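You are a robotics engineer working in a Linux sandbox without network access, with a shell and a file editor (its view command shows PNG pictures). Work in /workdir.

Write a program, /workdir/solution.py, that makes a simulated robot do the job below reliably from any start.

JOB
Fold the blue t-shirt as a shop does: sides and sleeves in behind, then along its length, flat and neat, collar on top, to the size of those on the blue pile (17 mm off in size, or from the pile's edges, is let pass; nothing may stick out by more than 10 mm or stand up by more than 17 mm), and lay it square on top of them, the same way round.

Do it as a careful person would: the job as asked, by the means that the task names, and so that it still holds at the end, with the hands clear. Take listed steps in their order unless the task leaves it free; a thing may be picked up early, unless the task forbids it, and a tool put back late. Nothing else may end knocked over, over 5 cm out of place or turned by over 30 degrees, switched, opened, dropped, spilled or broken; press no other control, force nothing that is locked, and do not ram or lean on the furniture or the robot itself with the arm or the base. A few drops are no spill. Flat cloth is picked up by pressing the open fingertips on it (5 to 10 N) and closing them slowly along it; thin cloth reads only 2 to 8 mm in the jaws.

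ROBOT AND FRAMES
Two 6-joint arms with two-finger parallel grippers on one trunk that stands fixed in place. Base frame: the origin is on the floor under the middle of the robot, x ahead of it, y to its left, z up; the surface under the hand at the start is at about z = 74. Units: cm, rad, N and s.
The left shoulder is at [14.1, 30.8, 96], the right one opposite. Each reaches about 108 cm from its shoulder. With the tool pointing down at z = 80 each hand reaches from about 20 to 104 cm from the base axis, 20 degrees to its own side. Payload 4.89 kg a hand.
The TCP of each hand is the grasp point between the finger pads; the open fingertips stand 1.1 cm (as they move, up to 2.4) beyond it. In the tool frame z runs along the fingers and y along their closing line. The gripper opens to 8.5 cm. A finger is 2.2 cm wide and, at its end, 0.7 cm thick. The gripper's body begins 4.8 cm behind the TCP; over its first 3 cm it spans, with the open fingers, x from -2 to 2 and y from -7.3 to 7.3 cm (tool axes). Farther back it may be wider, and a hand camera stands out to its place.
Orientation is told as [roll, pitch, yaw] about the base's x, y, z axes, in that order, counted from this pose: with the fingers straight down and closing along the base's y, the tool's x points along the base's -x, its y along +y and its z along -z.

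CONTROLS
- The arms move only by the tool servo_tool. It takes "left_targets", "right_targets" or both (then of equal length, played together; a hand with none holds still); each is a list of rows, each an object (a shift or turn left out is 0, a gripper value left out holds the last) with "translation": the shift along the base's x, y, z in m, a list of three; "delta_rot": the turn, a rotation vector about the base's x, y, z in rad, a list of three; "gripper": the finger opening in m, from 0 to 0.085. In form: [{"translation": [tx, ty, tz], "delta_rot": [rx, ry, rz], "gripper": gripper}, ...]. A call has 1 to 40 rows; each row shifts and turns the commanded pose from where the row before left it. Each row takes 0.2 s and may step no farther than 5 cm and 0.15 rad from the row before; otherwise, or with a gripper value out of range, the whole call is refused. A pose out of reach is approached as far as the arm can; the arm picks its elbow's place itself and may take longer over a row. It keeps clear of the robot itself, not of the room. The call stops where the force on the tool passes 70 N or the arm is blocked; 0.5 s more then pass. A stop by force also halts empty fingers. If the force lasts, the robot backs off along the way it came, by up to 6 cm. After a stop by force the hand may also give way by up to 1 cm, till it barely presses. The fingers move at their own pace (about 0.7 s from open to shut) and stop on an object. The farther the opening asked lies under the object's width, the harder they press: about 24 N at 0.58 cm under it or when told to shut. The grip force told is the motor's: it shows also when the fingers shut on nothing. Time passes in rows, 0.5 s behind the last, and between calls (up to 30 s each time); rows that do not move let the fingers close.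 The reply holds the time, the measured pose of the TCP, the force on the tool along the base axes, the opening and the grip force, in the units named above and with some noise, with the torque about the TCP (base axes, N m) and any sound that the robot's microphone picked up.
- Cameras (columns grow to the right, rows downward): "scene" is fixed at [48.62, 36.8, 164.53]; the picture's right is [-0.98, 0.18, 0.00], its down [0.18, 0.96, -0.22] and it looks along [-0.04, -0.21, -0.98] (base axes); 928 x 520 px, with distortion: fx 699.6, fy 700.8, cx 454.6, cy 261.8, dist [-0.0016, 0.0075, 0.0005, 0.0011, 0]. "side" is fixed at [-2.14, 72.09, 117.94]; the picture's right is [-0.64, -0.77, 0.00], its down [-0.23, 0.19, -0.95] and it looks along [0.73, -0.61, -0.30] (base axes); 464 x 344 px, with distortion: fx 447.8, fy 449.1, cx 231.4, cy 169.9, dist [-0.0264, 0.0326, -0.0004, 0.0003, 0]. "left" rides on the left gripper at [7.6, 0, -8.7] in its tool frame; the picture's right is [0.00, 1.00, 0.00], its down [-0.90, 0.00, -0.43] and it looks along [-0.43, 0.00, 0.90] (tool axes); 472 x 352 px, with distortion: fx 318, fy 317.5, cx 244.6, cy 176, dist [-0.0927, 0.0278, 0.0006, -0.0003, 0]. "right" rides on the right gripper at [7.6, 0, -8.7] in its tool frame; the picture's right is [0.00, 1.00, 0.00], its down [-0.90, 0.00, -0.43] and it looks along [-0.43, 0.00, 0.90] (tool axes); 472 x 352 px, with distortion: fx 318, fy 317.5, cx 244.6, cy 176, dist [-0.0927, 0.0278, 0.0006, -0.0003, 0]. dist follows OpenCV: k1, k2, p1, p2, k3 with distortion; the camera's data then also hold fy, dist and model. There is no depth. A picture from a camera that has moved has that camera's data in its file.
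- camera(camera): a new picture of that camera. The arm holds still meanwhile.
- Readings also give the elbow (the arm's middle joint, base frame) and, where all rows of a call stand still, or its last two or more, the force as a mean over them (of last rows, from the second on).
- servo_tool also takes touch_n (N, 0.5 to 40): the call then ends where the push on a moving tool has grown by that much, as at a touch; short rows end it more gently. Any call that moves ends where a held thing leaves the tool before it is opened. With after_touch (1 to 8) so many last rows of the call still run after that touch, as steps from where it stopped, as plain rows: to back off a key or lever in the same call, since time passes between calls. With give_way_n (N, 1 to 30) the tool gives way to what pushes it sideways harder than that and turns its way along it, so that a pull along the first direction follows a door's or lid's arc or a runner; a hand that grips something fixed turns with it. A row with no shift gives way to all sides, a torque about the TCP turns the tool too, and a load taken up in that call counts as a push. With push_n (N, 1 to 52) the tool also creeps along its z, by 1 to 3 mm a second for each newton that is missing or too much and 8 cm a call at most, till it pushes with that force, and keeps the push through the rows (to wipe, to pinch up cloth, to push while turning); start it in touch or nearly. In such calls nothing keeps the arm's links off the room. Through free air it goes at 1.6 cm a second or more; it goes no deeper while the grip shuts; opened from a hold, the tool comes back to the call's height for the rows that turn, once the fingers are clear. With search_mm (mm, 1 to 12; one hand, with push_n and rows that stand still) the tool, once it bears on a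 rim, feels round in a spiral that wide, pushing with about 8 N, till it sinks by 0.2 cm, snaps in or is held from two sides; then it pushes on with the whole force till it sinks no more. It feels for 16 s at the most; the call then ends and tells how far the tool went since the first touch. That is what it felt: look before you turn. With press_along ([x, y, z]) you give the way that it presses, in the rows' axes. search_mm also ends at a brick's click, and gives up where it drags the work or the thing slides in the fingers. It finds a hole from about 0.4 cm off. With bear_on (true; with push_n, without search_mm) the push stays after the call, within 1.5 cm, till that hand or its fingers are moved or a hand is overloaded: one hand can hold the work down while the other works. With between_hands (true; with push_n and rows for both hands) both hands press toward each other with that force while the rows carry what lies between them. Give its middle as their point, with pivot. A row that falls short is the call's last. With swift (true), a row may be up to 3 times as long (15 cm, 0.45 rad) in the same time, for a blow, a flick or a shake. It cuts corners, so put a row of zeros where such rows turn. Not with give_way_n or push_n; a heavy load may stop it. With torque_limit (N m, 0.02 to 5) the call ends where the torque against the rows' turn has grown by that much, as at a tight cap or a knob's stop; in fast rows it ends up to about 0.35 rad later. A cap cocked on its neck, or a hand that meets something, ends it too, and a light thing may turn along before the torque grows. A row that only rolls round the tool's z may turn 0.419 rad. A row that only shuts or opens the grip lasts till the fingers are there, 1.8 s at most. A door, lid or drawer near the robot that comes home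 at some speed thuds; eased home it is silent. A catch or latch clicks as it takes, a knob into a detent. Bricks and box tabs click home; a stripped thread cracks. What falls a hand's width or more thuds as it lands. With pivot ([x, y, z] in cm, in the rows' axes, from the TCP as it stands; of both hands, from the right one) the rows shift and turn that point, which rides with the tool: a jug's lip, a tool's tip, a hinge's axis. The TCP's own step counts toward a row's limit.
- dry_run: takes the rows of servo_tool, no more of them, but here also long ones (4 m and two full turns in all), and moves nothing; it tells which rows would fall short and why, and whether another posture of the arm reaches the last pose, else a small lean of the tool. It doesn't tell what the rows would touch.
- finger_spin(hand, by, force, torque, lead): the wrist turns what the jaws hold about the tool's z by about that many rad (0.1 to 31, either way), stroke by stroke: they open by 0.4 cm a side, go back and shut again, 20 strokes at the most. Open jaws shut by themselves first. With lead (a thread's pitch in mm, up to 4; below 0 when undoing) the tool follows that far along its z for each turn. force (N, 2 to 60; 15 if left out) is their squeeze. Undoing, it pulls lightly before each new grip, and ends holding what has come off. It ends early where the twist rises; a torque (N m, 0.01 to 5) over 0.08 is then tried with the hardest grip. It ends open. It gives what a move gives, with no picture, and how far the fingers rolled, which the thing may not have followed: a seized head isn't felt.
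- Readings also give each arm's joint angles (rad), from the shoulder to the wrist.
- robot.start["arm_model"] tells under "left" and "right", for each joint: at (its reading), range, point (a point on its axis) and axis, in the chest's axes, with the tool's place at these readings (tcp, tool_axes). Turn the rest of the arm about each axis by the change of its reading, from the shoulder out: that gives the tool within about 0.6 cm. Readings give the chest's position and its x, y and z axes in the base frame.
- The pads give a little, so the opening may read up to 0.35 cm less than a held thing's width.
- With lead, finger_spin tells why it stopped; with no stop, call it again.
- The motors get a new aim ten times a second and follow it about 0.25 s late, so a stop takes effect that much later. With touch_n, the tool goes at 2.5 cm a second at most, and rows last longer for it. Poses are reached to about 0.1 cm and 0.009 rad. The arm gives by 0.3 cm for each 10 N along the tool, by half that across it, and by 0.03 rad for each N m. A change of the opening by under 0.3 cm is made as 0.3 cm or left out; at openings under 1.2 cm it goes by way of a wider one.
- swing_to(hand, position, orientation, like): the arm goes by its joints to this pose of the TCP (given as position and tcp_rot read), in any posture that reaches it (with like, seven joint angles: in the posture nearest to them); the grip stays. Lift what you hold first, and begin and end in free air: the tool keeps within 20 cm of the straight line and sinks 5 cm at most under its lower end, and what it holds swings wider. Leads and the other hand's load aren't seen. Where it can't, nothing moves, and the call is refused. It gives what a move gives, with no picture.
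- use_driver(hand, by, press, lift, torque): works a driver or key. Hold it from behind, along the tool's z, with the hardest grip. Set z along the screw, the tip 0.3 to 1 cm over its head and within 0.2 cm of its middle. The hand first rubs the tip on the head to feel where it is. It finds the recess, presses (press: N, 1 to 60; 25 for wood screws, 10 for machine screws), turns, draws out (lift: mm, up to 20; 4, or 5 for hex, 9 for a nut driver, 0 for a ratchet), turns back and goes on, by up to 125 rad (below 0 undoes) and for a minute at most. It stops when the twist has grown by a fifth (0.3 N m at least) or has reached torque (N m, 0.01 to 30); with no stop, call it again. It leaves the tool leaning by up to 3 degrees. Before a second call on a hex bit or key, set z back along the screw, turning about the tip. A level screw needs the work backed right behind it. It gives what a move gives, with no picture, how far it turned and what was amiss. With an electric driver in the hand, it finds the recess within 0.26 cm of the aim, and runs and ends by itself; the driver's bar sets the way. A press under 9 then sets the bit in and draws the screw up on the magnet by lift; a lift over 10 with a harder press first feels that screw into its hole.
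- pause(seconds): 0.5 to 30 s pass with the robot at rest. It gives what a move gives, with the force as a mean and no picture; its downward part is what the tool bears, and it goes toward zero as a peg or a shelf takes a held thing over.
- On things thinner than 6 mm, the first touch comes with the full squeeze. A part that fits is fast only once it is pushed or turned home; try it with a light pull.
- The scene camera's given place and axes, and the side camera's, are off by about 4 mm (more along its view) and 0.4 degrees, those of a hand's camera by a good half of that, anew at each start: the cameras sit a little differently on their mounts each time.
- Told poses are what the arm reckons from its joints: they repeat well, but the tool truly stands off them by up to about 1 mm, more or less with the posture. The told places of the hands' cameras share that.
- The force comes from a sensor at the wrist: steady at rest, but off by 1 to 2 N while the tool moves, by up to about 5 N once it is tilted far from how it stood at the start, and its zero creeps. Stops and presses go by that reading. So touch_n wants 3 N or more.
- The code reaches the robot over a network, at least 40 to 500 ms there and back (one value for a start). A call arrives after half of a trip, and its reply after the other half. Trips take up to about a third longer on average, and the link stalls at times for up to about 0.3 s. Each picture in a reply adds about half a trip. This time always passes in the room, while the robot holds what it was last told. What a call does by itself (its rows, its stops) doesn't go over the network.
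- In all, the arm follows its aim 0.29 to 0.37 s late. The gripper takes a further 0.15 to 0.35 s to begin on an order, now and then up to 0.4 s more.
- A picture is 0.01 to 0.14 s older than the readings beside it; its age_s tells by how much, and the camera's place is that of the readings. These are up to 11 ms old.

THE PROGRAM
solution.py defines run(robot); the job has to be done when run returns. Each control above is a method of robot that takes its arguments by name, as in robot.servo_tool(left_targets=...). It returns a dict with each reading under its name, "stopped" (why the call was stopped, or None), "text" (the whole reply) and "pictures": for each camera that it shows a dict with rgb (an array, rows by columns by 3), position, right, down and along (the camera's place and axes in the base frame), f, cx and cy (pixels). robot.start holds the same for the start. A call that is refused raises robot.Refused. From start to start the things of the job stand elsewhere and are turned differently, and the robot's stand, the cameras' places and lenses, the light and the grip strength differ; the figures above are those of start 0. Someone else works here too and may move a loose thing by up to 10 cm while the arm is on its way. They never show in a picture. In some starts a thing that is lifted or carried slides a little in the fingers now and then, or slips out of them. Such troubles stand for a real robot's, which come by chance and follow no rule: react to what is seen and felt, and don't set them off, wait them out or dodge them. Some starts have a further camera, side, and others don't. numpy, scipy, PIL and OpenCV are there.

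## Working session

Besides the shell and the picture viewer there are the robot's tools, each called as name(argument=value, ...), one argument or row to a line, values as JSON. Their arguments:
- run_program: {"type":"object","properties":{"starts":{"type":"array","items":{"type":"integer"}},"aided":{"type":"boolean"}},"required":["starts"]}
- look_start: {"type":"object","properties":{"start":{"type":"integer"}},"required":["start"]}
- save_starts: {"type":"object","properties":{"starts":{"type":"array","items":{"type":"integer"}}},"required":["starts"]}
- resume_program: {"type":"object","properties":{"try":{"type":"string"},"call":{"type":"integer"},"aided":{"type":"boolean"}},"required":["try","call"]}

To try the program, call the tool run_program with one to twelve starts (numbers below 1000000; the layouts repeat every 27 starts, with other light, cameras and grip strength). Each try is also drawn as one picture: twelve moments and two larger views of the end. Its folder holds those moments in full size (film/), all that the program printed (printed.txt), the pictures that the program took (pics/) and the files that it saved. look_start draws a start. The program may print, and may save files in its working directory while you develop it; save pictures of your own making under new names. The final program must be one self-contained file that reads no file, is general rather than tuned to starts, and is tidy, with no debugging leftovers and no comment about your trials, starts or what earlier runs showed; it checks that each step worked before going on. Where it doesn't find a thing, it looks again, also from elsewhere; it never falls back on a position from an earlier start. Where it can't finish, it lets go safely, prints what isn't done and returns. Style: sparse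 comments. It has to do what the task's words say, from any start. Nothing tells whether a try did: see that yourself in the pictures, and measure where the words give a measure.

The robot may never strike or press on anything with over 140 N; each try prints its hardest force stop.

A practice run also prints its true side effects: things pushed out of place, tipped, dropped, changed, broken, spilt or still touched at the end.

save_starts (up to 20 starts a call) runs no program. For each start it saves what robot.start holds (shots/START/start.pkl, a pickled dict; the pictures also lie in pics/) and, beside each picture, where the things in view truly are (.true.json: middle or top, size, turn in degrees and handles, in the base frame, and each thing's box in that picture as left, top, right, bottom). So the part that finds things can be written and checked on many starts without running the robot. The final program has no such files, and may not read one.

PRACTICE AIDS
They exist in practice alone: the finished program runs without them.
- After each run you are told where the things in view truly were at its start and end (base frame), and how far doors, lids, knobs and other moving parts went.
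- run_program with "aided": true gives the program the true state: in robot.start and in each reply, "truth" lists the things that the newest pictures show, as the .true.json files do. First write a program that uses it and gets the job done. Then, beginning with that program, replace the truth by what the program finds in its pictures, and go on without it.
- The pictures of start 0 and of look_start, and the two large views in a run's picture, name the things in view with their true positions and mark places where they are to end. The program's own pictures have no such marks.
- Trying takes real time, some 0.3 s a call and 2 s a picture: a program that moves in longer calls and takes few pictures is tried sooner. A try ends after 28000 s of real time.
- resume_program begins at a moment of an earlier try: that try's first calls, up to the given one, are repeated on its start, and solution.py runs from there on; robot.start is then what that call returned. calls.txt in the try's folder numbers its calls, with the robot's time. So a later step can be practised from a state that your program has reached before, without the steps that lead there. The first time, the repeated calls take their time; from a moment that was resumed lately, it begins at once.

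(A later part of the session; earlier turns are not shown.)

```bash
cd /workdir/src; cat v1.py dev.py mock.py; ls /workdir/tmp; cat /workdir/tmp/a5.py /workdir/tmp/a6.py
```

```text
_run = run
all_reliefs()
_survey = Folder.survey
def _survey2(f):
    _survey(f)
    key = min(VARIANTS, key=lambda k: norm(np.array(PILES[k]) - f.pile.middle))
    for name, value in VARIANTS[key].items():
        if "." in name:
            a, b = name.split("."); globals()[a][b] = value
        else:
            globals()[name] = value
    log("layout", key, VARIANTS[key]); print("layout", key)
Folder.survey = _survey2
PILES = {0: (51.5,77.9), 1: (73,68.3), 2: (91,40), 3: (57.2,65.9), 4: (68.2,47.5), 6: (59.5,34.8), 7: (53.6,84.5), 8: (49.3,78.3), 9: (48,84.3), 10: (63,74.4), 11: (52.2,73.4), 12: (58.5,65.7), 13: (71.7,32.9), 14: (52.3,75.3), 15: (42.2,21.7), 16: (44.2,68), 17: (58,36.3), 18: (58.6,72.9), 19: (52.7,60.4), 20: (49.4,80.9), 21: (64.2,38), 22: (65,59.9), 23: (63.5,55.6), 24: (66.3,74), 25: (49.4,72.5), 26: (71.5,43)}
P = {"DRAG.lean": 0.15, "DRAG.turn": 0.085}; Q = {}
X = {"ORDER": "X"}; Y = {"ORDER": "Y"}; OFF = {"TEST": "off"}; SLIP = {"TEST": "slip"}
TEST = None
VARIANTS = {15: {**P, **X}, 0: {**P, **Y}, 1: {**P, **X, **OFF}, 3: {**P, **Y}, 7: {**P, **X}, 10: {**Q, **X, **SLIP},
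            12: {**Q, **X}, 14: {**Q, **Y}, 17: {**Q, **X}, 20: {**Q, **Y}, 21: {**Q, **Y}}
def _neaten(f, motif):
    pile = f.pile
    def see(tag="smooth"):
        if tag == "smooth": f.overhang(motif)
        f.rig.tag = tag; relief_views(f, pile.middle, 82.5, pile.along); f.rig.tag = None
    def strokes():
        f.smooth(pile, 5.5, -3.2, 1.3 * pile.across); f.smooth(pile, -6.2, -4.0, -1.0 * pile.across); see()
    def pats(*a):
        f.pat(1, *a); f.pat(-1, *a); see()
    see("check")
    for step in (strokes, pats) if ORDER == "X" else (pats, strokes): step()
    pats(0.6, -0.4)
    side_views(f)
    if TEST == "off": raise Trouble("test")
Folder.neaten = _neaten
_carry = Folder.carry
def _carry2(f, ways, speed, **o):
    if TEST == "slip" and len(ways) == 1 and speed == 2.5 and not getattr(f, "slipped", 0):
        f.slipped = 1
        (h, way), = ways.items()
        f.rig.move({h: way[:3]}, speed); f.rig.servo({h: [nudge(0, gripper=0.03), nudge(0), nudge(0), nudge(UP, gripper=0.0)]})
        f.set_down()
        raise Trouble("test slip")
    _carry(f, ways, speed, **o)
Folder.carry = _carry2
def run(robot):
    try:
        _run(robot)
    except TimeUp:
        print("time up")
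    print("real", round(time.time() - _T0))


import time, pickle, json, traceback
_T0 = time.time()
CAP = 3000
class TimeUp(Exception): pass
def log(*a):
    with open("log.txt", "a") as f:
        print("[%4.0f]" % (time.time() - _T0), *[np.round(np.asarray(x, float), 2).tolist() if isinstance(x, (np.ndarray, float, np.floating)) else x for x in a], file=f)
_servo = Rig.servo
def _logged(self, rows, **o):
    _servo(self, rows, **o)
    r = self.last
    if time.time() - _T0 > CAP: raise TimeUp()
    self.calls = getattr(self, "calls", 0) + 1
    extra = [l for l in r["text"].split("\n") if l and not l.startswith(("left_", "right_", "chest", "time", "left joints", "right joints"))]
    log("#%d t=%.1f n=%d" % (self.calls, r["time"], len(next(iter(rows.values())))), o or "", *[(h[0], r[h + "_position"], r[h + "_opening"], r[h + "_contact_force"]) for h in rows], *extra)
Rig.servo = _logged
def _picture(self, camera):
    r = self.robot.camera(camera=camera)
    self.calls = getattr(self, "calls", 0) + 1
    t = [x for x in r.get("truth") or [] if x["name"] == "blue t-shirt"]
    log("#%d pic" % self.calls, camera, *[(x["centre"], x["top_z"]) for x in t])
    pic = r["pictures"][camera]
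    if type(self.robot).__name__ != "Mock":
        pickle.dump(dict(pic=pic, pose=self.pose(camera) if camera in HANDS else None, truth=r.get("truth"), camera=camera, tag=getattr(self, "tag", None), by=[f.name for f in traceback.extract_stack()][-7:-1]), open("p%03d.pkl" % self.calls, "wb"))
    return pic
Rig.picture = _picture
_ARM = {'left': {'point': [[6.0, 42.0, 0.0], [8.95, 28.52, 0.0], [8.95, 28.52, 0.0], [3.4, 40.71, 42.41], [40.27, 48.77, 31.8], [42.98, 36.36, 31.8], [52.76, 38.49, 21.81]], 'axis': [[0.0, 0.0, -1.0], [-0.2134, 0.977, 0.0], [0.0, 0.0, 0.0], [-0.2134, 0.977, 0.0], [0.2134, -0.977, 0.0], [0.977, 0.2134, 0.0008], [-0.0009, 0.0005, 1.0]], 'tcp': [52.77, 38.49, 7.6]}, 'right': {'point': [[6.0, -42.0, 0.0], [3.12, -28.5, 0.0], [3.12, -28.5, 0.0], [14.6, -39.45, 41.55], [51.75, -31.52, 31.87], [49.1, -19.1, 31.87], [58.86, -17.02, 21.85]], 'axis': [[0.0, 0.0, 1.0], [-0.2087, 0.978, 0.0], [0.0, 0.0, 0.0], [-0.2087, 0.978, 0.0], [0.2087, -0.978, 0.0], [-0.978, -0.2087, 0.0019], [-0.0019, -0.0004, -1.0]], 'tcp': [58.83, -17.02, 7.64]}}
_init = Rig.__init__
def _init2(self, robot):
    robot.start.setdefault("arm_model", _ARM)
    robot.start.setdefault("chest position", [0, 0, 96])
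    _init(self, robot)
Rig.__init__ = _init2
def side_view(f, target, offsets=((-8, -30, 12),)):
    rig = f.rig
    for off in offsets:
        eye = np.asarray(target) + off
        for hand in HANDS:
            d = unit((np.asarray(target) - eye)[:2])
            for a in (0, .5, -.5, 1, -1, 1.57, -1.57, np.pi):
                along = unit(target - eye); right = unit(cross(along, UP)); down = cross(along, right)
                right, down = right * np.cos(a) + down * np.sin(a), down * np.cos(a) - right * np.sin(a)
                R = Rot.from_matrix(np.column_stack([right, down, along]) @ CAMERA_AXES.T).as_matrix()
                pose = eye - R @ CAMERA_AT, R
                if R[2, 2] < -0.6 and pose[0][2] > 87 and all(rig.balls(hand, (pose[0] + k * UP, R)) is not None for k in (0, 3)) and rig.spares_other(hand, [pose]):
                    other = HANDS[hand == "left"]
                    rig.travel({hand: pose, other: rig.park(hand, [pose])})
                    rig.picture(hand)
                    return

def relief_views(f, middle, z, ahead=AHEAD, height=31):
    rig = f.rig
    views = {hand: f.viewpoint(hand, middle, z - TABLE + height, ahead) for hand in HANDS}
    hand = min(HANDS, key=lambda h: views[h][0] - 0.1 * SIDE[h] * (middle[1] + 12))
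    other = HANDS[hand == "left"]
    p, R = views[hand][1]
    rig.travel({hand: (p, R), other: rig.home(other, middle[1])}, grip=OPEN)
    for a, b in ((0, 0), (-3, 5), (2, 6), (2, -6), (-3, -5)):
        q = p + at(a * ahead + b * perp(ahead), 0)
        if rig.balls(hand, (q, R)) is not None:
            rig.move({hand: [(q, R)] * 2}); rig.picture(hand)

def with_relief(name, where, tag=None):
    old = getattr(Folder, name)
    def new(f, *a, **k):
        r = old(f, *a, **k)
        f.rig.tag = tag or name; relief_views(f, *where(f, r)); f.rig.tag = None
        log("relief", name)
        return r
    setattr(Folder, name, new)
def all_reliefs():
    with_relief("fold_sides", lambda f, r: (r[1].place(0, 9), 76))
    with_relief("line_up", lambda f, r: (r[1].middle, 76.5, r[1].along))

def side_views(f):
    f.rig.tag = "side"
    pile = f.pile
    for u, v in ((-30, -4), (-22, 24), (-4, -28)):
        side_view(f, at(pile.middle, pile.top), offsets=[at(u * pile.across + v * pile.along, z) for z in (13, 17, 22)])
    f.rig.tag = None
import pickle,json,glob,sys,os,time,numpy as np,cv2
from scipy.spatial.transform import Rotation as Rot
sys.path.insert(0,'/workdir')
import solution as S
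EDGE={0:29,1:39,2:54,3:24,4:39,5:34,6:34,7:29,8:29,9:19,10:29,11:34,12:24,13:49,14:19,15:24,16:19,17:34,18:39,19:34,20:34,21:34,22:29,23:39,24:34,25:24,26:44}
HALF=[(16,0),(16,24.8),(16.5,25.2),(20,24.7),(23.2,33),(15,37.8),(8.3,40),(5.5,41.4),(3.9,42.7),(0,42)]
FLAT=np.array(HALF+[(-u,v) for u,v in HALF[::-1]])
_d=pickle.load(open('/workdir/runs/006_start4/p002.pkl','rb'))
_P=S.Plan(_d['pic'],S.unhidden(_d['pic'],S.finger_blocks(_d['pose'],8.5)),(63.6,10.2),74.8)
HEAP=min(_P.patches(),key=lambda p:S.norm(p.middle-(63.6,10.2))).outline[::4]-(63.6,10.2)
class Mock:
    mock=1
    class Refused(Exception): pass
    def __init__(s,n):
        s.n=n; s.start=pickle.load(open(f'/workdir/shots/{n}/start.pkl','rb'))
        T={}
        for f in glob.glob(f'/workdir/shots/{n}/pics/*.true.json'):
            for t in json.load(open(f))['things']: T[(t['name'],tuple(t['centre']))]=t
        truth=list(T.values()); s.r=dict(s.start); s.rig=S.Rig(s); s.t=0; s.warn=[]
        s.pose={h:s.rig.pose(h) for h in S.HANDS}; s.open={h:8.5 for h in S.HANDS}
        t=[t for t in truth if t['name']=='blue t-shirt'][0]
        s.box=S.Box(t['centre'][:2],(1,0)); s.poly=HEAP[:,::-1]; s.motif=None; s.z=74.8
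        pile=[t for t in truth if t['name']!='blue t-shirt'] or [dict(centre=[57,76,79],yaw=-80)]
        t=max(pile,key=lambda t:t['centre'][2]); s.pile=S.Box(t['centre'][:2],S.heading(np.radians(t['yaw']+90)),18.3,22.1,80.2)
        s.rig.pile=S.Box(s.pile.middle,s.pile.along,18.9,22.9,80.2); s.rig.wall=EDGE[n%27]+70
        s.pics=dict(s.start['pictures']); s.calls=0; s.minclear=99; s.stage=''
    def reply(s):
        r=dict(s.r); r['stopped']=None; r['text']=''; r['time']=s.t; r['pictures']={}
        for h in S.HANDS:
            r[h+'_position']=np.round(s.pose[h][0],2).tolist(); r[h+'_tcp_rot']=Rot.from_matrix(s.pose[h][1]@S.DOWN).as_euler('xyz').tolist(); r[h+'_opening']=max(s.open[h],0.6)
        return r
    def servo_tool(s,left_targets=None,right_targets=None,**o):
        s.calls+=1
        rows={h:t for h,t in zip(S.HANDS,(left_targets,right_targets)) if t}
        n=len(next(iter(rows.values()))); assert 1<=n<=40 and all(len(x)==n for x in rows.values())
        if 'touch_n' in o and len(rows)==2: n=min(n,6)
        bad=False
        for i in range(n):
            for h,t in rows.items():
                d=np.array(t[i].get('translation',[0,0,0]))*100; w=np.array(t[i].get('delta_rot',[0,0,0]),float)
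                assert np.linalg.norm(d)<=5 and np.linalg.norm(w)<=.15,(d,w)
                if 'gripper' in t[i]: assert 0<=t[i]['gripper']<=0.085; s.open[h]=t[i]['gripper']*100
                s.pose[h]=(s.pose[h][0]+d,Rot.from_rotvec(w).as_matrix()@s.pose[h][1])
            B=[s.rig.balls(h,s.pose[h]) for h in S.HANDS]
            c=-100 if any(b is None for b in B) else S.gap(*B)
            if c>-50: s.minclear=min(s.minclear,c)
            if c<0 and not bad:
                bad=True; s.warn.append((s.stage,s.calls,i,round(float(c),1),[(h[0],np.round(s.pose[h][0]).tolist(),np.round(s.pose[h][1][:,2],2).tolist(),'reach' if s.rig.arm[h].balls(*s.pose[h]) is None else '') for h,b in zip(S.HANDS,B) if c>-50 or b is None]))
            s.t+=.2
            if 'touch_n' in o and len(rows)==1 and all(s.pose[h][0][2]-S.tip_length(s.open[h])<75 for h in rows): 
                r=s.reply(); r['stopped']='touch'; return r
        s.t+=.8
        return s.reply()
    def camera(s,camera):
        s.calls+=1; s.t+=.4
        pic=dict(s.pics[camera])
        p,R=s.pose[camera]; A=R@S.CAMERA_AXES; pic.update(position=p+R@S.CAMERA_AT,right=A[:,0],down=A[:,1],along=A[:,2])
        im=np.full(pic['rgb'].shape,60,np.uint8)
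        def fill(P,z,col):
            P=np.vstack([np.linspace(a,b,12 if len(P)<30 else 2) for a,b in zip(P,np.roll(P,-1,0))]); uv=S.project(pic,np.c_[P,np.full(len(P),z)])
            uv=uv[uv[:,0]>-9000]
            if len(uv): cv2.fillPoly(im,[(uv*16).astype(np.int32)],col,cv2.LINE_AA,4)
        e=EDGE[s.n%27]
        for y in range(-150,130,20):
            for x in range(0,80,20): fill(np.array([[e+x,y],[e+x+20.3,y],[e+x+20.3,y+20.3],[e+x,y+20.3]],float),74,(150,148,135))
        disc=lambda c: np.array([c+3.2*S.heading(a) for a in np.arange(0,6.28,.5)])
        for z in (74.5,76.5,79.2): fill(s.pile.corners(-.2*(z<79)),z,(45,85,150))
        fill(disc(s.pile.place(0,-3.2)),79.5,(230,170,40))
        fill(s.box.place(s.poly[:,:1],s.poly[:,1:]),s.z,(45,85,150))
        if s.motif is not None: fill(disc(s.box.place(*s.motif)),s.z+1,(230,170,40))
        pic['rgb']=im; r=s.reply(); r['pictures']={camera:pic}; return r
def after(name,fn):
    old=getattr(S.Folder,name)
    def new(f,*a,**k):
        m=f.rig.robot; prev=m.stage; m.stage=name; r=old(f,*a,**k); m.stage=prev
        if fn: fn(f,m,*a,**k)
        return r
    setattr(S.Folder,name,new)
def lay(f,m,way,*a,**k):
    m.z=74.4
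    if way>0: m.box=S.Box(f.spot+[7,-6],S.heading(.45)); m.poly=FLAT*[.92,1]
    else: m.box=S.Box(f.spot,(1,0.01)); m.poly=FLAT.copy()
    m.folds=0
def stroke(f,m,*a,**k):
    m.folds+=1
    if m.folds<3:
        m.poly=np.vstack([np.linspace(a,b,6) for a,b in zip(m.poly,np.roll(m.poly,-1,0))]); s=(3-2*m.folds); m.poly[:,0]=s*np.minimum(s*m.poly[:,0],8.7)
    else:
        m.box=S.Box(m.box.place(0,8.5),-m.box.along); m.poly=S.Box((0,0),(1,0),18.5,22.6).corners()[:,::-1]; m.motif=(0,-3); m.z=75.4
def slide(f,m,box,path,turn=0,**k):
    m.box=S.Box(m.box.middle+path[-1]-box.middle,S.heading(S.bearing(m.box.along)+turn)); m.slides=getattr(m,'slides',0)+1
def release(f,m,ways,*a,**k):
    if next(iter(ways.values()))[-2][0][2]>82 and len(ways)==1: m.box=m.pile; m.z=81.6; m.motif=(0,-3.2)
after('hang_and_lay',lay); after('stroke',stroke); after('slide',slide); after('release',release)
for n in ('grasp','look'): after(n,None)
if __name__=='__main__':
    for n in map(int,sys.argv[1:]):
        os.makedirs(f'/workdir/tmp/mock/{n}',exist_ok=True); os.chdir(f'/workdir/tmp/mock/{n}'); open('log.txt','w')
        m=Mock(n); t0=time.time()
        try: S.run(m)
        except Exception as e:
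            import traceback; traceback.print_exc(limit=-3)
        print(n,'t=%.0f'%m.t,'calls',m.calls,'cpu %.0f'%(time.time()-t0),'clear %.1f'%m.minclear,'slides',getattr(m,'slides',0),*m.warn,flush=True)
a.png
a1.py
a10.py
a2.py
a3.py
a4.py
a5.py
a6.py
a7.py
a8.py
a9.py
b.png
e1.py
e20.py
ed.py
m1.txt
m2.txt
mock
o1.png
o2.png
ortho.py
overview.py
rebuild.py
s.png
s1.png
s2.png
t1.py
t10.py
t11.py
t12.py
t13.py
t2.py
t3.py
t4.py
t5.py
t6.py
t7.py
t8.py
t9.py
tab.py
import sys; sys.path.insert(0,'/workdir/src')
from view import *
run=sys.argv[1]; S=list(map(int,sys.argv[2:])); rows=[]; w=220
for s in S:
    D,by=stage_pics(f'{run}_start{s}'); z=np.zeros((w,w,3),np.uint8)
    T=lambda tag:[d for d in D if d.get('tag')==tag]
    if len(T('smooth'))<15: continue
    row=[draw(T('line_up')[-5:][0],15,75.5,w=w,marks=False),heat_of(relief_of(D,'line_up'),w),draw(T('check')[-5:][0],15,81.7,w=w,marks=False),heat_of(relief_of(D,'check'),w)]
    row+=[heat_of(relief_of(D,'smooth',n),w) for n in range(3)]+[draw(T('smooth')[-5:][0],15,81.7,w=w,marks=False)]
    rows.append(row)
for k in range(0,len(rows),6): grid(rows[k:k+6],w,f'/workdir/tmp/s{k//6+1}.png')
import sys; sys.path.insert(0,'/workdir/src')
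from view import *
np.set_printoptions(precision=1,suppress=True,linewidth=200)
run=sys.argv[1]
def corners(d,box):
    q=box.local(np.array(d['tee']['corners'])[:,:2])
    return np.array([q[(q@s).argmax()] for s in ((1,1),(-1,1),(1,-1),(-1,-1))])
for s in map(int,sys.argv[2:]):
    D=allpics(f'{run}_start{s}'); print('==',s)
    groups=[]
    for d in D:
        if d.get('tag') in('line_up','check','smooth'):
            if not groups or groups[-1][-1]['tag']!=d['tag'] or int(d['f'][-7:-4])-int(groups[-1][-1]['f'][-7:-4])>3: groups.append([])
            groups[-1].append(d)
    for g in groups:
        d=g[0]
        if not d['tee'] or not d['pile']: continue
        t=d['pile'][0]; box=Box(t['centre'][:2],heading(np.radians(t['yaw']+90)))
        if d['tag']=='line_up': box=Box(d['tee']['centre'][:2],box.along)
        print('%-8s'%d['tag'],'TL,TR,BL,BR',*corners(d,box),'neck',box.local(np.array(d['tee']['neck'][:2])),'T %.1f'%(d['tee']['top_z']-(74 if d['tag']=='line_up' else 80.2)),d['tee']['lies_open'])
```

```bash
cd /workdir; cat src/view.py; cat tmp/a9.py tmp/a10.py; ls runs | tail -15
```

```text
import sys,glob,pickle,os
sys.path.insert(0,'/workdir/dev')
exec(open('/workdir/src/a_rig.py').read()+open('/workdir/src/b_sight.py').read())
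from sheet import sheet
def load(f):
    d=pickle.load(open(f,'rb')); pic=d['pic']; d['f']=f
    d['free']=unhidden(pic,finger_blocks(d['pose'],8.5)) if d['pose'] is not None else np.full(pic['rgb'].shape[:2],255,np.uint8)
    d['tee']=([t for t in d['truth'] or [] if t['name']=='blue t-shirt'] or [None])[0]
    d['pile']=sorted([t for t in d['truth'] or [] if t['name']!='blue t-shirt'],key=lambda t:-t['centre'][2])
    return d
def pics(run,*names,last=None):
    D=[load(f) for f in sorted(glob.glob(f'/workdir/runs/{run}/p[0-9]*.pkl'))]
    return [d for d in D if 'unmoved' not in d['by'] and any(n in d['by'] for n in names) and (last is None or last in d['by'])]
def axis_point(pic,z=74.4):
    return (pic['position']+pic['along']*(z-pic['position'][2])/pic['along'][2])[:2]
def plan_of(d,half=30,z=74.4,cell=0.2,mid=None):
    if mid is None:
        mid=axis_point(d['pic'],z)-[5,0]
        B=Plan(d['pic'],d['free'],mid,z).patches()
        if B: mid=min(B,key=lambda b:norm(b.middle-mid)).middle
    return Plan(d['pic'],d['free'],mid,z,half=half,cell=cell)
def patch_of(d,z=74.4):
    P=plan_of(d,40,z); return min(P.patches(),key=lambda b:norm(b.middle-P.xy[200,200]))
def px(P,xy):
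    i=(np.asarray(xy)[...,:2]-P.origin)/P.cell; n=P.rgb.shape[0]
    return np.round(np.stack([n-1-i[...,1],n-1-i[...,0]],-1)).astype(np.int32)
def label(d): return d['f'].split('/')[-2].replace('start','s')+' '+d['f'].split('/')[-1][1:4]+(' %.1f'%d['tee']['top_z'] if d['tee'] else '')
def draw(d,half=30,z=74.4,marks=True,mid=None,w=300):
    P=plan_of(d,half,z,2*half/w,mid)
    v=np.ascontiguousarray(P.rgb[::-1,::-1,::-1]); v=cv2.convertScaleAbs(v,alpha=190/np.percentile(v,85))
    if d['tee'] and marks:
        for c,col in zip(d['tee']['own_corners']+[d['tee']['neck']],[(0,0,255),(0,255,0),(255,0,255),(0,255,255),(255,255,255)]): cv2.circle(v,tuple(px(P,c).tolist()),2,col,-1)
    cv2.putText(v,label(d),(3,14),0,.5,(0,0,0),2)
    return v
def raw(d):
    v=np.ascontiguousarray(d['pic']['rgb'][...,::-1]); v=cv2.convertScaleAbs(v,alpha=190/np.percentile(v,85)); cv2.putText(v,label(d),(3,14),0,.5,(0,255,255),2); return v
def grid(rows,w,out='/workdir/tmp/s.png'):
    n=max(map(len,rows)); blank=np.zeros_like(rows[0][0])
    sheet([x for r in rows for x in r+[blank]*(n-len(r))],out=out,w=w,cols=n,gain=1)
exec(open('/workdir/src/stereo.py').read())
def heat(z,score,base,txt='',lo=0,hi=4.5,w=240,mask=None):
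    v=cv2.applyColorMap(np.uint8(np.clip((z-base-lo)/(hi-lo),0,1)*255),cv2.COLORMAP_TURBO); v[score<0.12]//=3
    if mask is not None: v[~mask]//=3
    v=cv2.resize(v,(w,w),interpolation=cv2.INTER_NEAREST); cv2.putText(v,txt,(3,14),0,.45,(255,255,255),1); return v
def allpics(run):
    return [load(f) for f in sorted(glob.glob(f'/workdir/runs/{run}/p[0-9]*.pkl'))]
def stage_pics(run):
    D=allpics(run); plain=[d for d in D if not d.get('tag') and 'unmoved' not in d['by']]
    by=lambda n:[d for d in plain if n in d['by'] and 'measure_pile' not in d['by']]
    return D,by
def relief_of(D,tag,n=-1):
    V=[d for d in D if d.get('tag')==tag]
    if not V: return None
    groups=[[V[0]]]
    for d in V[1:]:
        if int(d['f'][-7:-4])-int(groups[-1][-1]['f'][-7:-4])>3: groups.append([])
        groups[-1].append(d)
    V=groups[n]; f=V[0]['f'][:-4]+'.rel'
    if os.path.exists(f): return pickle.load(open(f,'rb'))
    base=80.2 if tag in ('check','smooth') else 74.0
    d=V[0]; P=plan_of(d,30,base+1.5); p=min(P.patches(),key=lambda b:norm(b.middle-P.xy[150,150]))
    if p.motif is not None: b=p.box(p.middle-p.motif)
    else: b=Box(axis_point(d['pic'],76)-[3.7,0],AHEAD)
    size=b.width,b.length; b.width=b.length=23
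    u,v,z,sc=relief([(x['pic'],x['free']) for x in V],b,np.arange(base-1.5,base+6.5,.1),cell=.15,window=.45)
    pts=np.dstack([b.place(u[...,None],v[...,None]),z]); uv=project(d['pic'],pts).astype(np.float32)
    rgb=cv2.remap(d['pic']['rgb'],uv[...,0],uv[...,1],cv2.INTER_LINEAR)
    eye=P.eye; flat=eye[:2]+(pts[...,:2]-eye[:2])*((P.z-eye[2])/(z-eye[2]))[...,None]
    m=(P.sample(ndi.binary_erosion(p.mask,iterations=2),flat)>.5)&(z>base+.2)
    R=dict(u=u,v=v,z=z-base,sc=sc,m=m,rgb=rgb,top=d['tee']['top_z']-base if d['tee'] else 0,box=b,size=size,d=d['f'])
    pickle.dump({k:x for k,x in R.items() if k!='box'},open(f,'wb')); return R
def heat_of(R,w=240):
    if R is None: return np.zeros((w,w,3),np.uint8)
    z=R['z'][R['m']]
    return heat(R['z'],R['sc'],0,'med %.1f p99 %.1f T %.1f'%(np.median(z),np.percentile(z,99),R['top']),w=w,mask=R['m'])
import sys; sys.path.insert(0,'/workdir/src')
from view import *
run=sys.argv[1]; S=list(map(int,sys.argv[2:])); rows=[]; w=300
for s in S:
    D,by=stage_pics(f'{run}_start{s}'); z=np.zeros((w,w,3),np.uint8)
    F=by('fold_side'); first=int(F[0]['f'][-7:-4]); pre=[d for d in by('spread') if int(d['f'][-7:-4])<first][-1]
    F=[d for d in F if not any(int(x['f'][-7:-4])>first and int(x['f'][-7:-4])<int(d['f'][-7:-4]) for x in by('spread'))]
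    P=by('folded')
    rows.append([draw(pre,27,w=w),draw(F[0],25,w=w,marks=False),draw(F[-1],23,w=w,marks=False),heat_of(relief_of(D,'fold_sides',0),w),draw(P[0],15,75.5,w=w,marks=False) if P else z,heat_of(relief_of(D,'line_up',0),w)])
for k in range(0,len(rows),5): grid(rows[k:k+5],w,f'/workdir/tmp/s{k//5+1}.png')
import sys; sys.path.insert(0,'/workdir/tmp')
from a8 import *
def rel(d):
    t=d['tee']; c=np.array(t['corners'])[:,:2]; n=np.array(t['neck'][:2]); m=c.mean(0)
    box=Box(m,n-m); q=corners(d,box); box=Box(box.place(*(q[2]+q[3])/2),heading(bearing(box.along)+np.radians(angles(q)[2])))
    q=corners(d,box); hem=box.local(np.array(t['own_corners'])[:2,:2]).mean(0)
    return np.array([box.local(n)[0],(q[0,0]+q[1,0])/2,hem[0],box.local(n)[1],hem[1]])
for run in sys.argv[1:]:
    A=[]
    for folder in sorted(glob.glob(f'runs/{run}_start*')):
        D=[light(f) for f in sorted(glob.glob(folder+'/p[0-9]*.pkl'))]
        L=open(folder+'/log.txt').read(); var=(re.findall(r'layout \d+ (.*)',L) or [''])[0].replace('DRAG.','').replace("'",'')
        fo=[d for d in D if 'folded' in d['by'] and d['tee']]
        pre=[d for d in D if d['tag']=='line_up' and d['tee']]; post=[d for d in D if d['tag']=='check' and d['tee']]; fin=[d for d in D if d['tag']=='smooth' and d['tee']]
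        if not pre or not post or not fin: continue
        r=[rel(x) for x in (fo[0],pre[-1],post[0],fin[-1])]; A.append(r)
        print(folder[5:].replace('start',''),*r,'T %.1f'%(fo[0]['tee']['top_z']-74),var)
    print('mean',*np.mean(A,0))
019_start50
019_start52
019_start53
020_start108
020_start109
020_start111
020_start113
020_start115
020_start118
020_start120
020_start122
020_start123
020_start125
020_start128
020_start129
```

```bash
cd /workdir/runs; time python3 ../tmp/a5.py 020 $(ls -d 020_start* | sed 's/020_start//' | tr '\n' ' ') ; ls -d 020_*; python3 ../tmp/a6.py 020 $(ls -d 020_start* | sed 's/020_start//' | tr '\n' ' ') | head -90
```

```text
020_start108
020_start109
020_start111
020_start113
020_start115
020_start118
020_start120
020_start122
020_start123
020_start125
020_start128
020_start129
== 108
line_up  TL,TR,BL,BR [ 8.1 10.5] [-9.   9.9] [ 9.3 -9.4] [ -8.4 -10.5] neck [-0.9 11.9] T 3.7 0.26
check    TL,TR,BL,BR [9.3 8.3] [-8.2 10.4] [  6.8 -10.3] [-10.7 -10.2] neck [ 0.2 10.8] T 3.8 0.27
smooth   TL,TR,BL,BR [9.3 8.3] [-8.3 10.2] [  6.9 -10.3] [-10.6 -10.2] neck [ 0.2 10.9] T 3.8 0.27
smooth   TL,TR,BL,BR [9.5 8.5] [-8.3 10.2] [  7.  -10.9] [-10.5 -10.5] neck [ 0.2 10.9] T 3.3 0.28
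smooth   TL,TR,BL,BR [9.2 8.5] [-8.3 10.2] [  7.  -10.9] [-10.4 -10.6] neck [ 0.2 10.9] T 3.3 0.28
== 109
line_up  TL,TR,BL,BR [ 8.1 10.4] [-8.7  9.7] [ 9.1 -9.1] [ -7.9 -10.7] neck [-2.2 10.9] T 3.6 0.26
check    TL,TR,BL,BR [9.1 8.2] [-8.7  9.6] [ 7.9 -9.7] [ -9.2 -10.3] neck [-1.4 10.7] T 4.0 0.27
smooth   TL,TR,BL,BR [9.2 8.5] [-8.6  9.9] [  7.6 -10.5] [ -9.7 -10.1] neck [-1.6 10.7] T 3.6 0.27
smooth   TL,TR,BL,BR [9.2 8.4] [-8.6  9.9] [  7.7 -10.5] [ -9.7 -10.1] neck [-1.6 10.7] T 3.5 0.28
smooth   TL,TR,BL,BR [9.2 8.3] [-8.3 10. ] [  7.5 -10.7] [ -9.9 -10. ] neck [-1.4 10.8] T 3.6 0.27
== 111
line_up  TL,TR,BL,BR [ 8.  10.3] [-9.8 10.7] [ 8.9 -9.8] [-8.7 -9.7] neck [-1.6 12.3] T 3.5 0.28
check    TL,TR,BL,BR [9.3 8.1] [-9.2 10.6] [  8.5 -10.7] [-9.4 -9.9] neck [-0.5 11.4] T 4.3 0.28
smooth   TL,TR,BL,BR [9.3 8.1] [-9.1 10.7] [  8.5 -10.6] [-9.3 -9.8] neck [-0.4 11.4] T 4.2 0.28
smooth   TL,TR,BL,BR [9.5 8.3] [-9.4 10.4] [  8.4 -11.2] [ -9.7 -10.3] neck [-0.6 11.2] T 3.6 0.29
smooth   TL,TR,BL,BR [8.7 9.1] [-9.4 10.5] [  8.4 -11.2] [ -9.7 -10.3] neck [-0.6 11.2] T 3.7 0.29
== 113
line_up  TL,TR,BL,BR [ 7.7 11.1] [-9.1 11.4] [ 9.2 -9.3] [-8.1 -9.8] neck [-1.3 11.5] T 3.8 0.27
check    TL,TR,BL,BR [8.3 8.9] [-9.8 11.1] [  6.7 -10.6] [-10.3  -9.6] neck [-1.4 10.1] T 4.5 0.27
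smooth   TL,TR,BL,BR [8.3 9.4] [-10.1  10.9] [  6.9 -11.2] [-10.6 -10.8] neck [-1.3 10.3] T 3.8 0.29
smooth   TL,TR,BL,BR [8.3 9.4] [-10.1  10.7] [  6.9 -11.3] [-10.6 -10.8] neck [-1.3 10.2] T 3.8 0.29
smooth   TL,TR,BL,BR [8.3 9.4] [-10.   10.6] [  6.9 -11.3] [-10.6 -10.6] neck [-1.3 10.2] T 3.8 0.29
== 115
line_up  TL,TR,BL,BR [ 7.6 10.9] [-9.1 10.5] [ 9.  -9.7] [ -8.1 -10.6] neck [-0.8 11.6] T 3.6 0.27
check    TL,TR,BL,BR [9.3 8.4] [-9.2  9.8] [  8.1 -10. ] [ -9.2 -11.3] neck [ 0.4 10. ] T 4.4 0.28
smooth   TL,TR,BL,BR [9.5 9. ] [-9.2  9.8] [  8.3 -10.3] [ -8.9 -11.6] neck [ 0.4 10.3] T 3.7 0.29
smooth   TL,TR,BL,BR [9.5 9. ] [-9.2  9.8] [  8.3 -10.3] [ -8.9 -11.6] neck [ 0.4 10.2] T 3.7 0.29
smooth   TL,TR,BL,BR [9.1 8.8] [-9.2  9.8] [  8.  -10.5] [ -8.9 -11.6] neck [ 0.4 10.3] T 3.8 0.29
== 118
line_up  TL,TR,BL,BR [7.6 9.9] [-9.8  9.9] [ 9.5 -8.9] [ -7.7 -11.5] neck [ 0.5 11.8] T 3.8 0.27
== 120
line_up  TL,TR,BL,BR [ 7.2 11.4] [-9.5 10.5] [ 8.8 -9.1] [ -8.  -10.4] neck [-0.7 12.1] T 3.7 0.27
check    TL,TR,BL,BR [9.3 7.8] [-8.2 11.2] [  7.7 -10.4] [ -9.5 -10.5] neck [ 1.2 10.2] T 4.8 0.28
smooth   TL,TR,BL,BR [9.4 8.1] [-8.6 10.6] [  8.  -10.9] [ -9.4 -10.8] neck [ 1.2 10.5] T 4.3 0.29
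smooth   TL,TR,BL,BR [9.5 8.1] [-8.5 10.7] [  7.9 -11. ] [ -9.4 -10.8] neck [ 1.3 10.5] T 4.2 0.29
smooth   TL,TR,BL,BR [9.3 8.2] [-8.5 10.7] [  7.9 -11. ] [ -9.4 -10.8] neck [ 1.2 10.6] T 4.2 0.29
== 122
line_up  TL,TR,BL,BR [ 7.6 11.4] [-9.6 10.3] [ 9.5 -9.3] [ -7.7 -10.7] neck [-1.4 11.7] T 3.3 0.27
check    TL,TR,BL,BR [10.4  8. ] [-7.9 11.2] [  8.5 -10.4] [ -8.8 -10.3] neck [ 1.3 10.5] T 4.5 0.27
smooth   TL,TR,BL,BR [9.5 8.7] [-7.9 11.2] [  8.5 -10.4] [ -8.8 -10.3] neck [ 1.3 10.5] T 4.4 0.27
smooth   TL,TR,BL,BR [10.3  8.4] [-8.1 11.1] [  8.4 -10.7] [ -8.7 -10.7] neck [ 1.2 10.7] T 3.8 0.28
smooth   TL,TR,BL,BR [10.   8.5] [-8.1 11.1] [  8.4 -10.7] [ -8.7 -10.7] neck [ 1.2 10.7] T 3.7 0.28
== 123
line_up  TL,TR,BL,BR [ 9.5 10.2] [-7.9 11.1] [ 8.5 -9.8] [ -8.6 -11.1] neck [ 1.3 11.8] T 4.7 0.28
check    TL,TR,BL,BR [9.  7.5] [-7.1 11.4] [ 7.1 -8.2] [-10.  -10.9] neck [0.9 9. ] T 4.8 0.27
smooth   TL,TR,BL,BR [9.2 7.7] [-7.3 11.3] [ 7.5 -8.6] [ -9.7 -11.1] neck [1.2 9. ] T 4.4 0.28
smooth   TL,TR,BL,BR [9.3 7.5] [-7.1 11.4] [ 7.4 -8.7] [ -9.8 -11. ] neck [1.3 9. ] T 4.4 0.28
smooth   TL,TR,BL,BR [9.3 7.3] [-7.1 11.4] [ 7.4 -8.7] [ -9.8 -11. ] neck [1.2 9. ] T 4.4 0.28
== 125
line_up  TL,TR,BL,BR [ 7.8 10.8] [-10.1  10.3] [ 9.1 -8.6] [ -7.9 -11. ] neck [-1.3 11.5] T 3.7 0.27
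check    TL,TR,BL,BR [9.9 8.3] [-7.1 11.5] [ 7.9 -9.9] [-9.5 -9.9] neck [1.  9.3] T 4.5 0.27
smooth   TL,TR,BL,BR [10.   8.5] [-7.1 11.5] [  8.2 -10.2] [ -9.2 -10.3] neck [1. 9.] T 3.9 0.27
smooth   TL,TR,BL,BR [9.2 9.2] [-7.2 11.4] [  8.3 -10.1] [ -9.1 -10.4] neck [0.9 9.1] T 3.9 0.27
smooth   TL,TR,BL,BR [9.1 9.3] [-7.2 11.4] [  8.2 -10.2] [ -9.1 -10.5] neck [0.8 9.1] T 3.9 0.27
== 128
line_up  TL,TR,BL,BR [ 8.  10.6] [-10.9   9.8] [ 9.8 -8.8] [ -8.3 -10.8] neck [-3.5 11.5] T 3.7 0.28
check    TL,TR,BL,BR [10.4  7.8] [-9.5 11.5] [ 8.2 -9.8] [-10.2  -9.7] neck [-1. 11.] T 4.1 0.28
smooth   TL,TR,BL,BR [9.8 7.9] [-9.6 11.4] [ 8.2 -9.8] [-10.2  -9.7] neck [-1.1 11. ] T 4.0 0.28
smooth   TL,TR,BL,BR [10.   8.3] [-9.7 11.4] [  8.3 -10.3] [-10.2  -9.9] neck [-1. 11.] T 3.8 0.29
smooth   TL,TR,BL,BR [9.2 8.5] [-9.6 11.3] [  8.2 -10.3] [-10.1  -9.9] neck [-1.1 11.1] T 3.9 0.29
== 129
real	0m3.513s
user	0m2.965s
sys	0m0.423s
```

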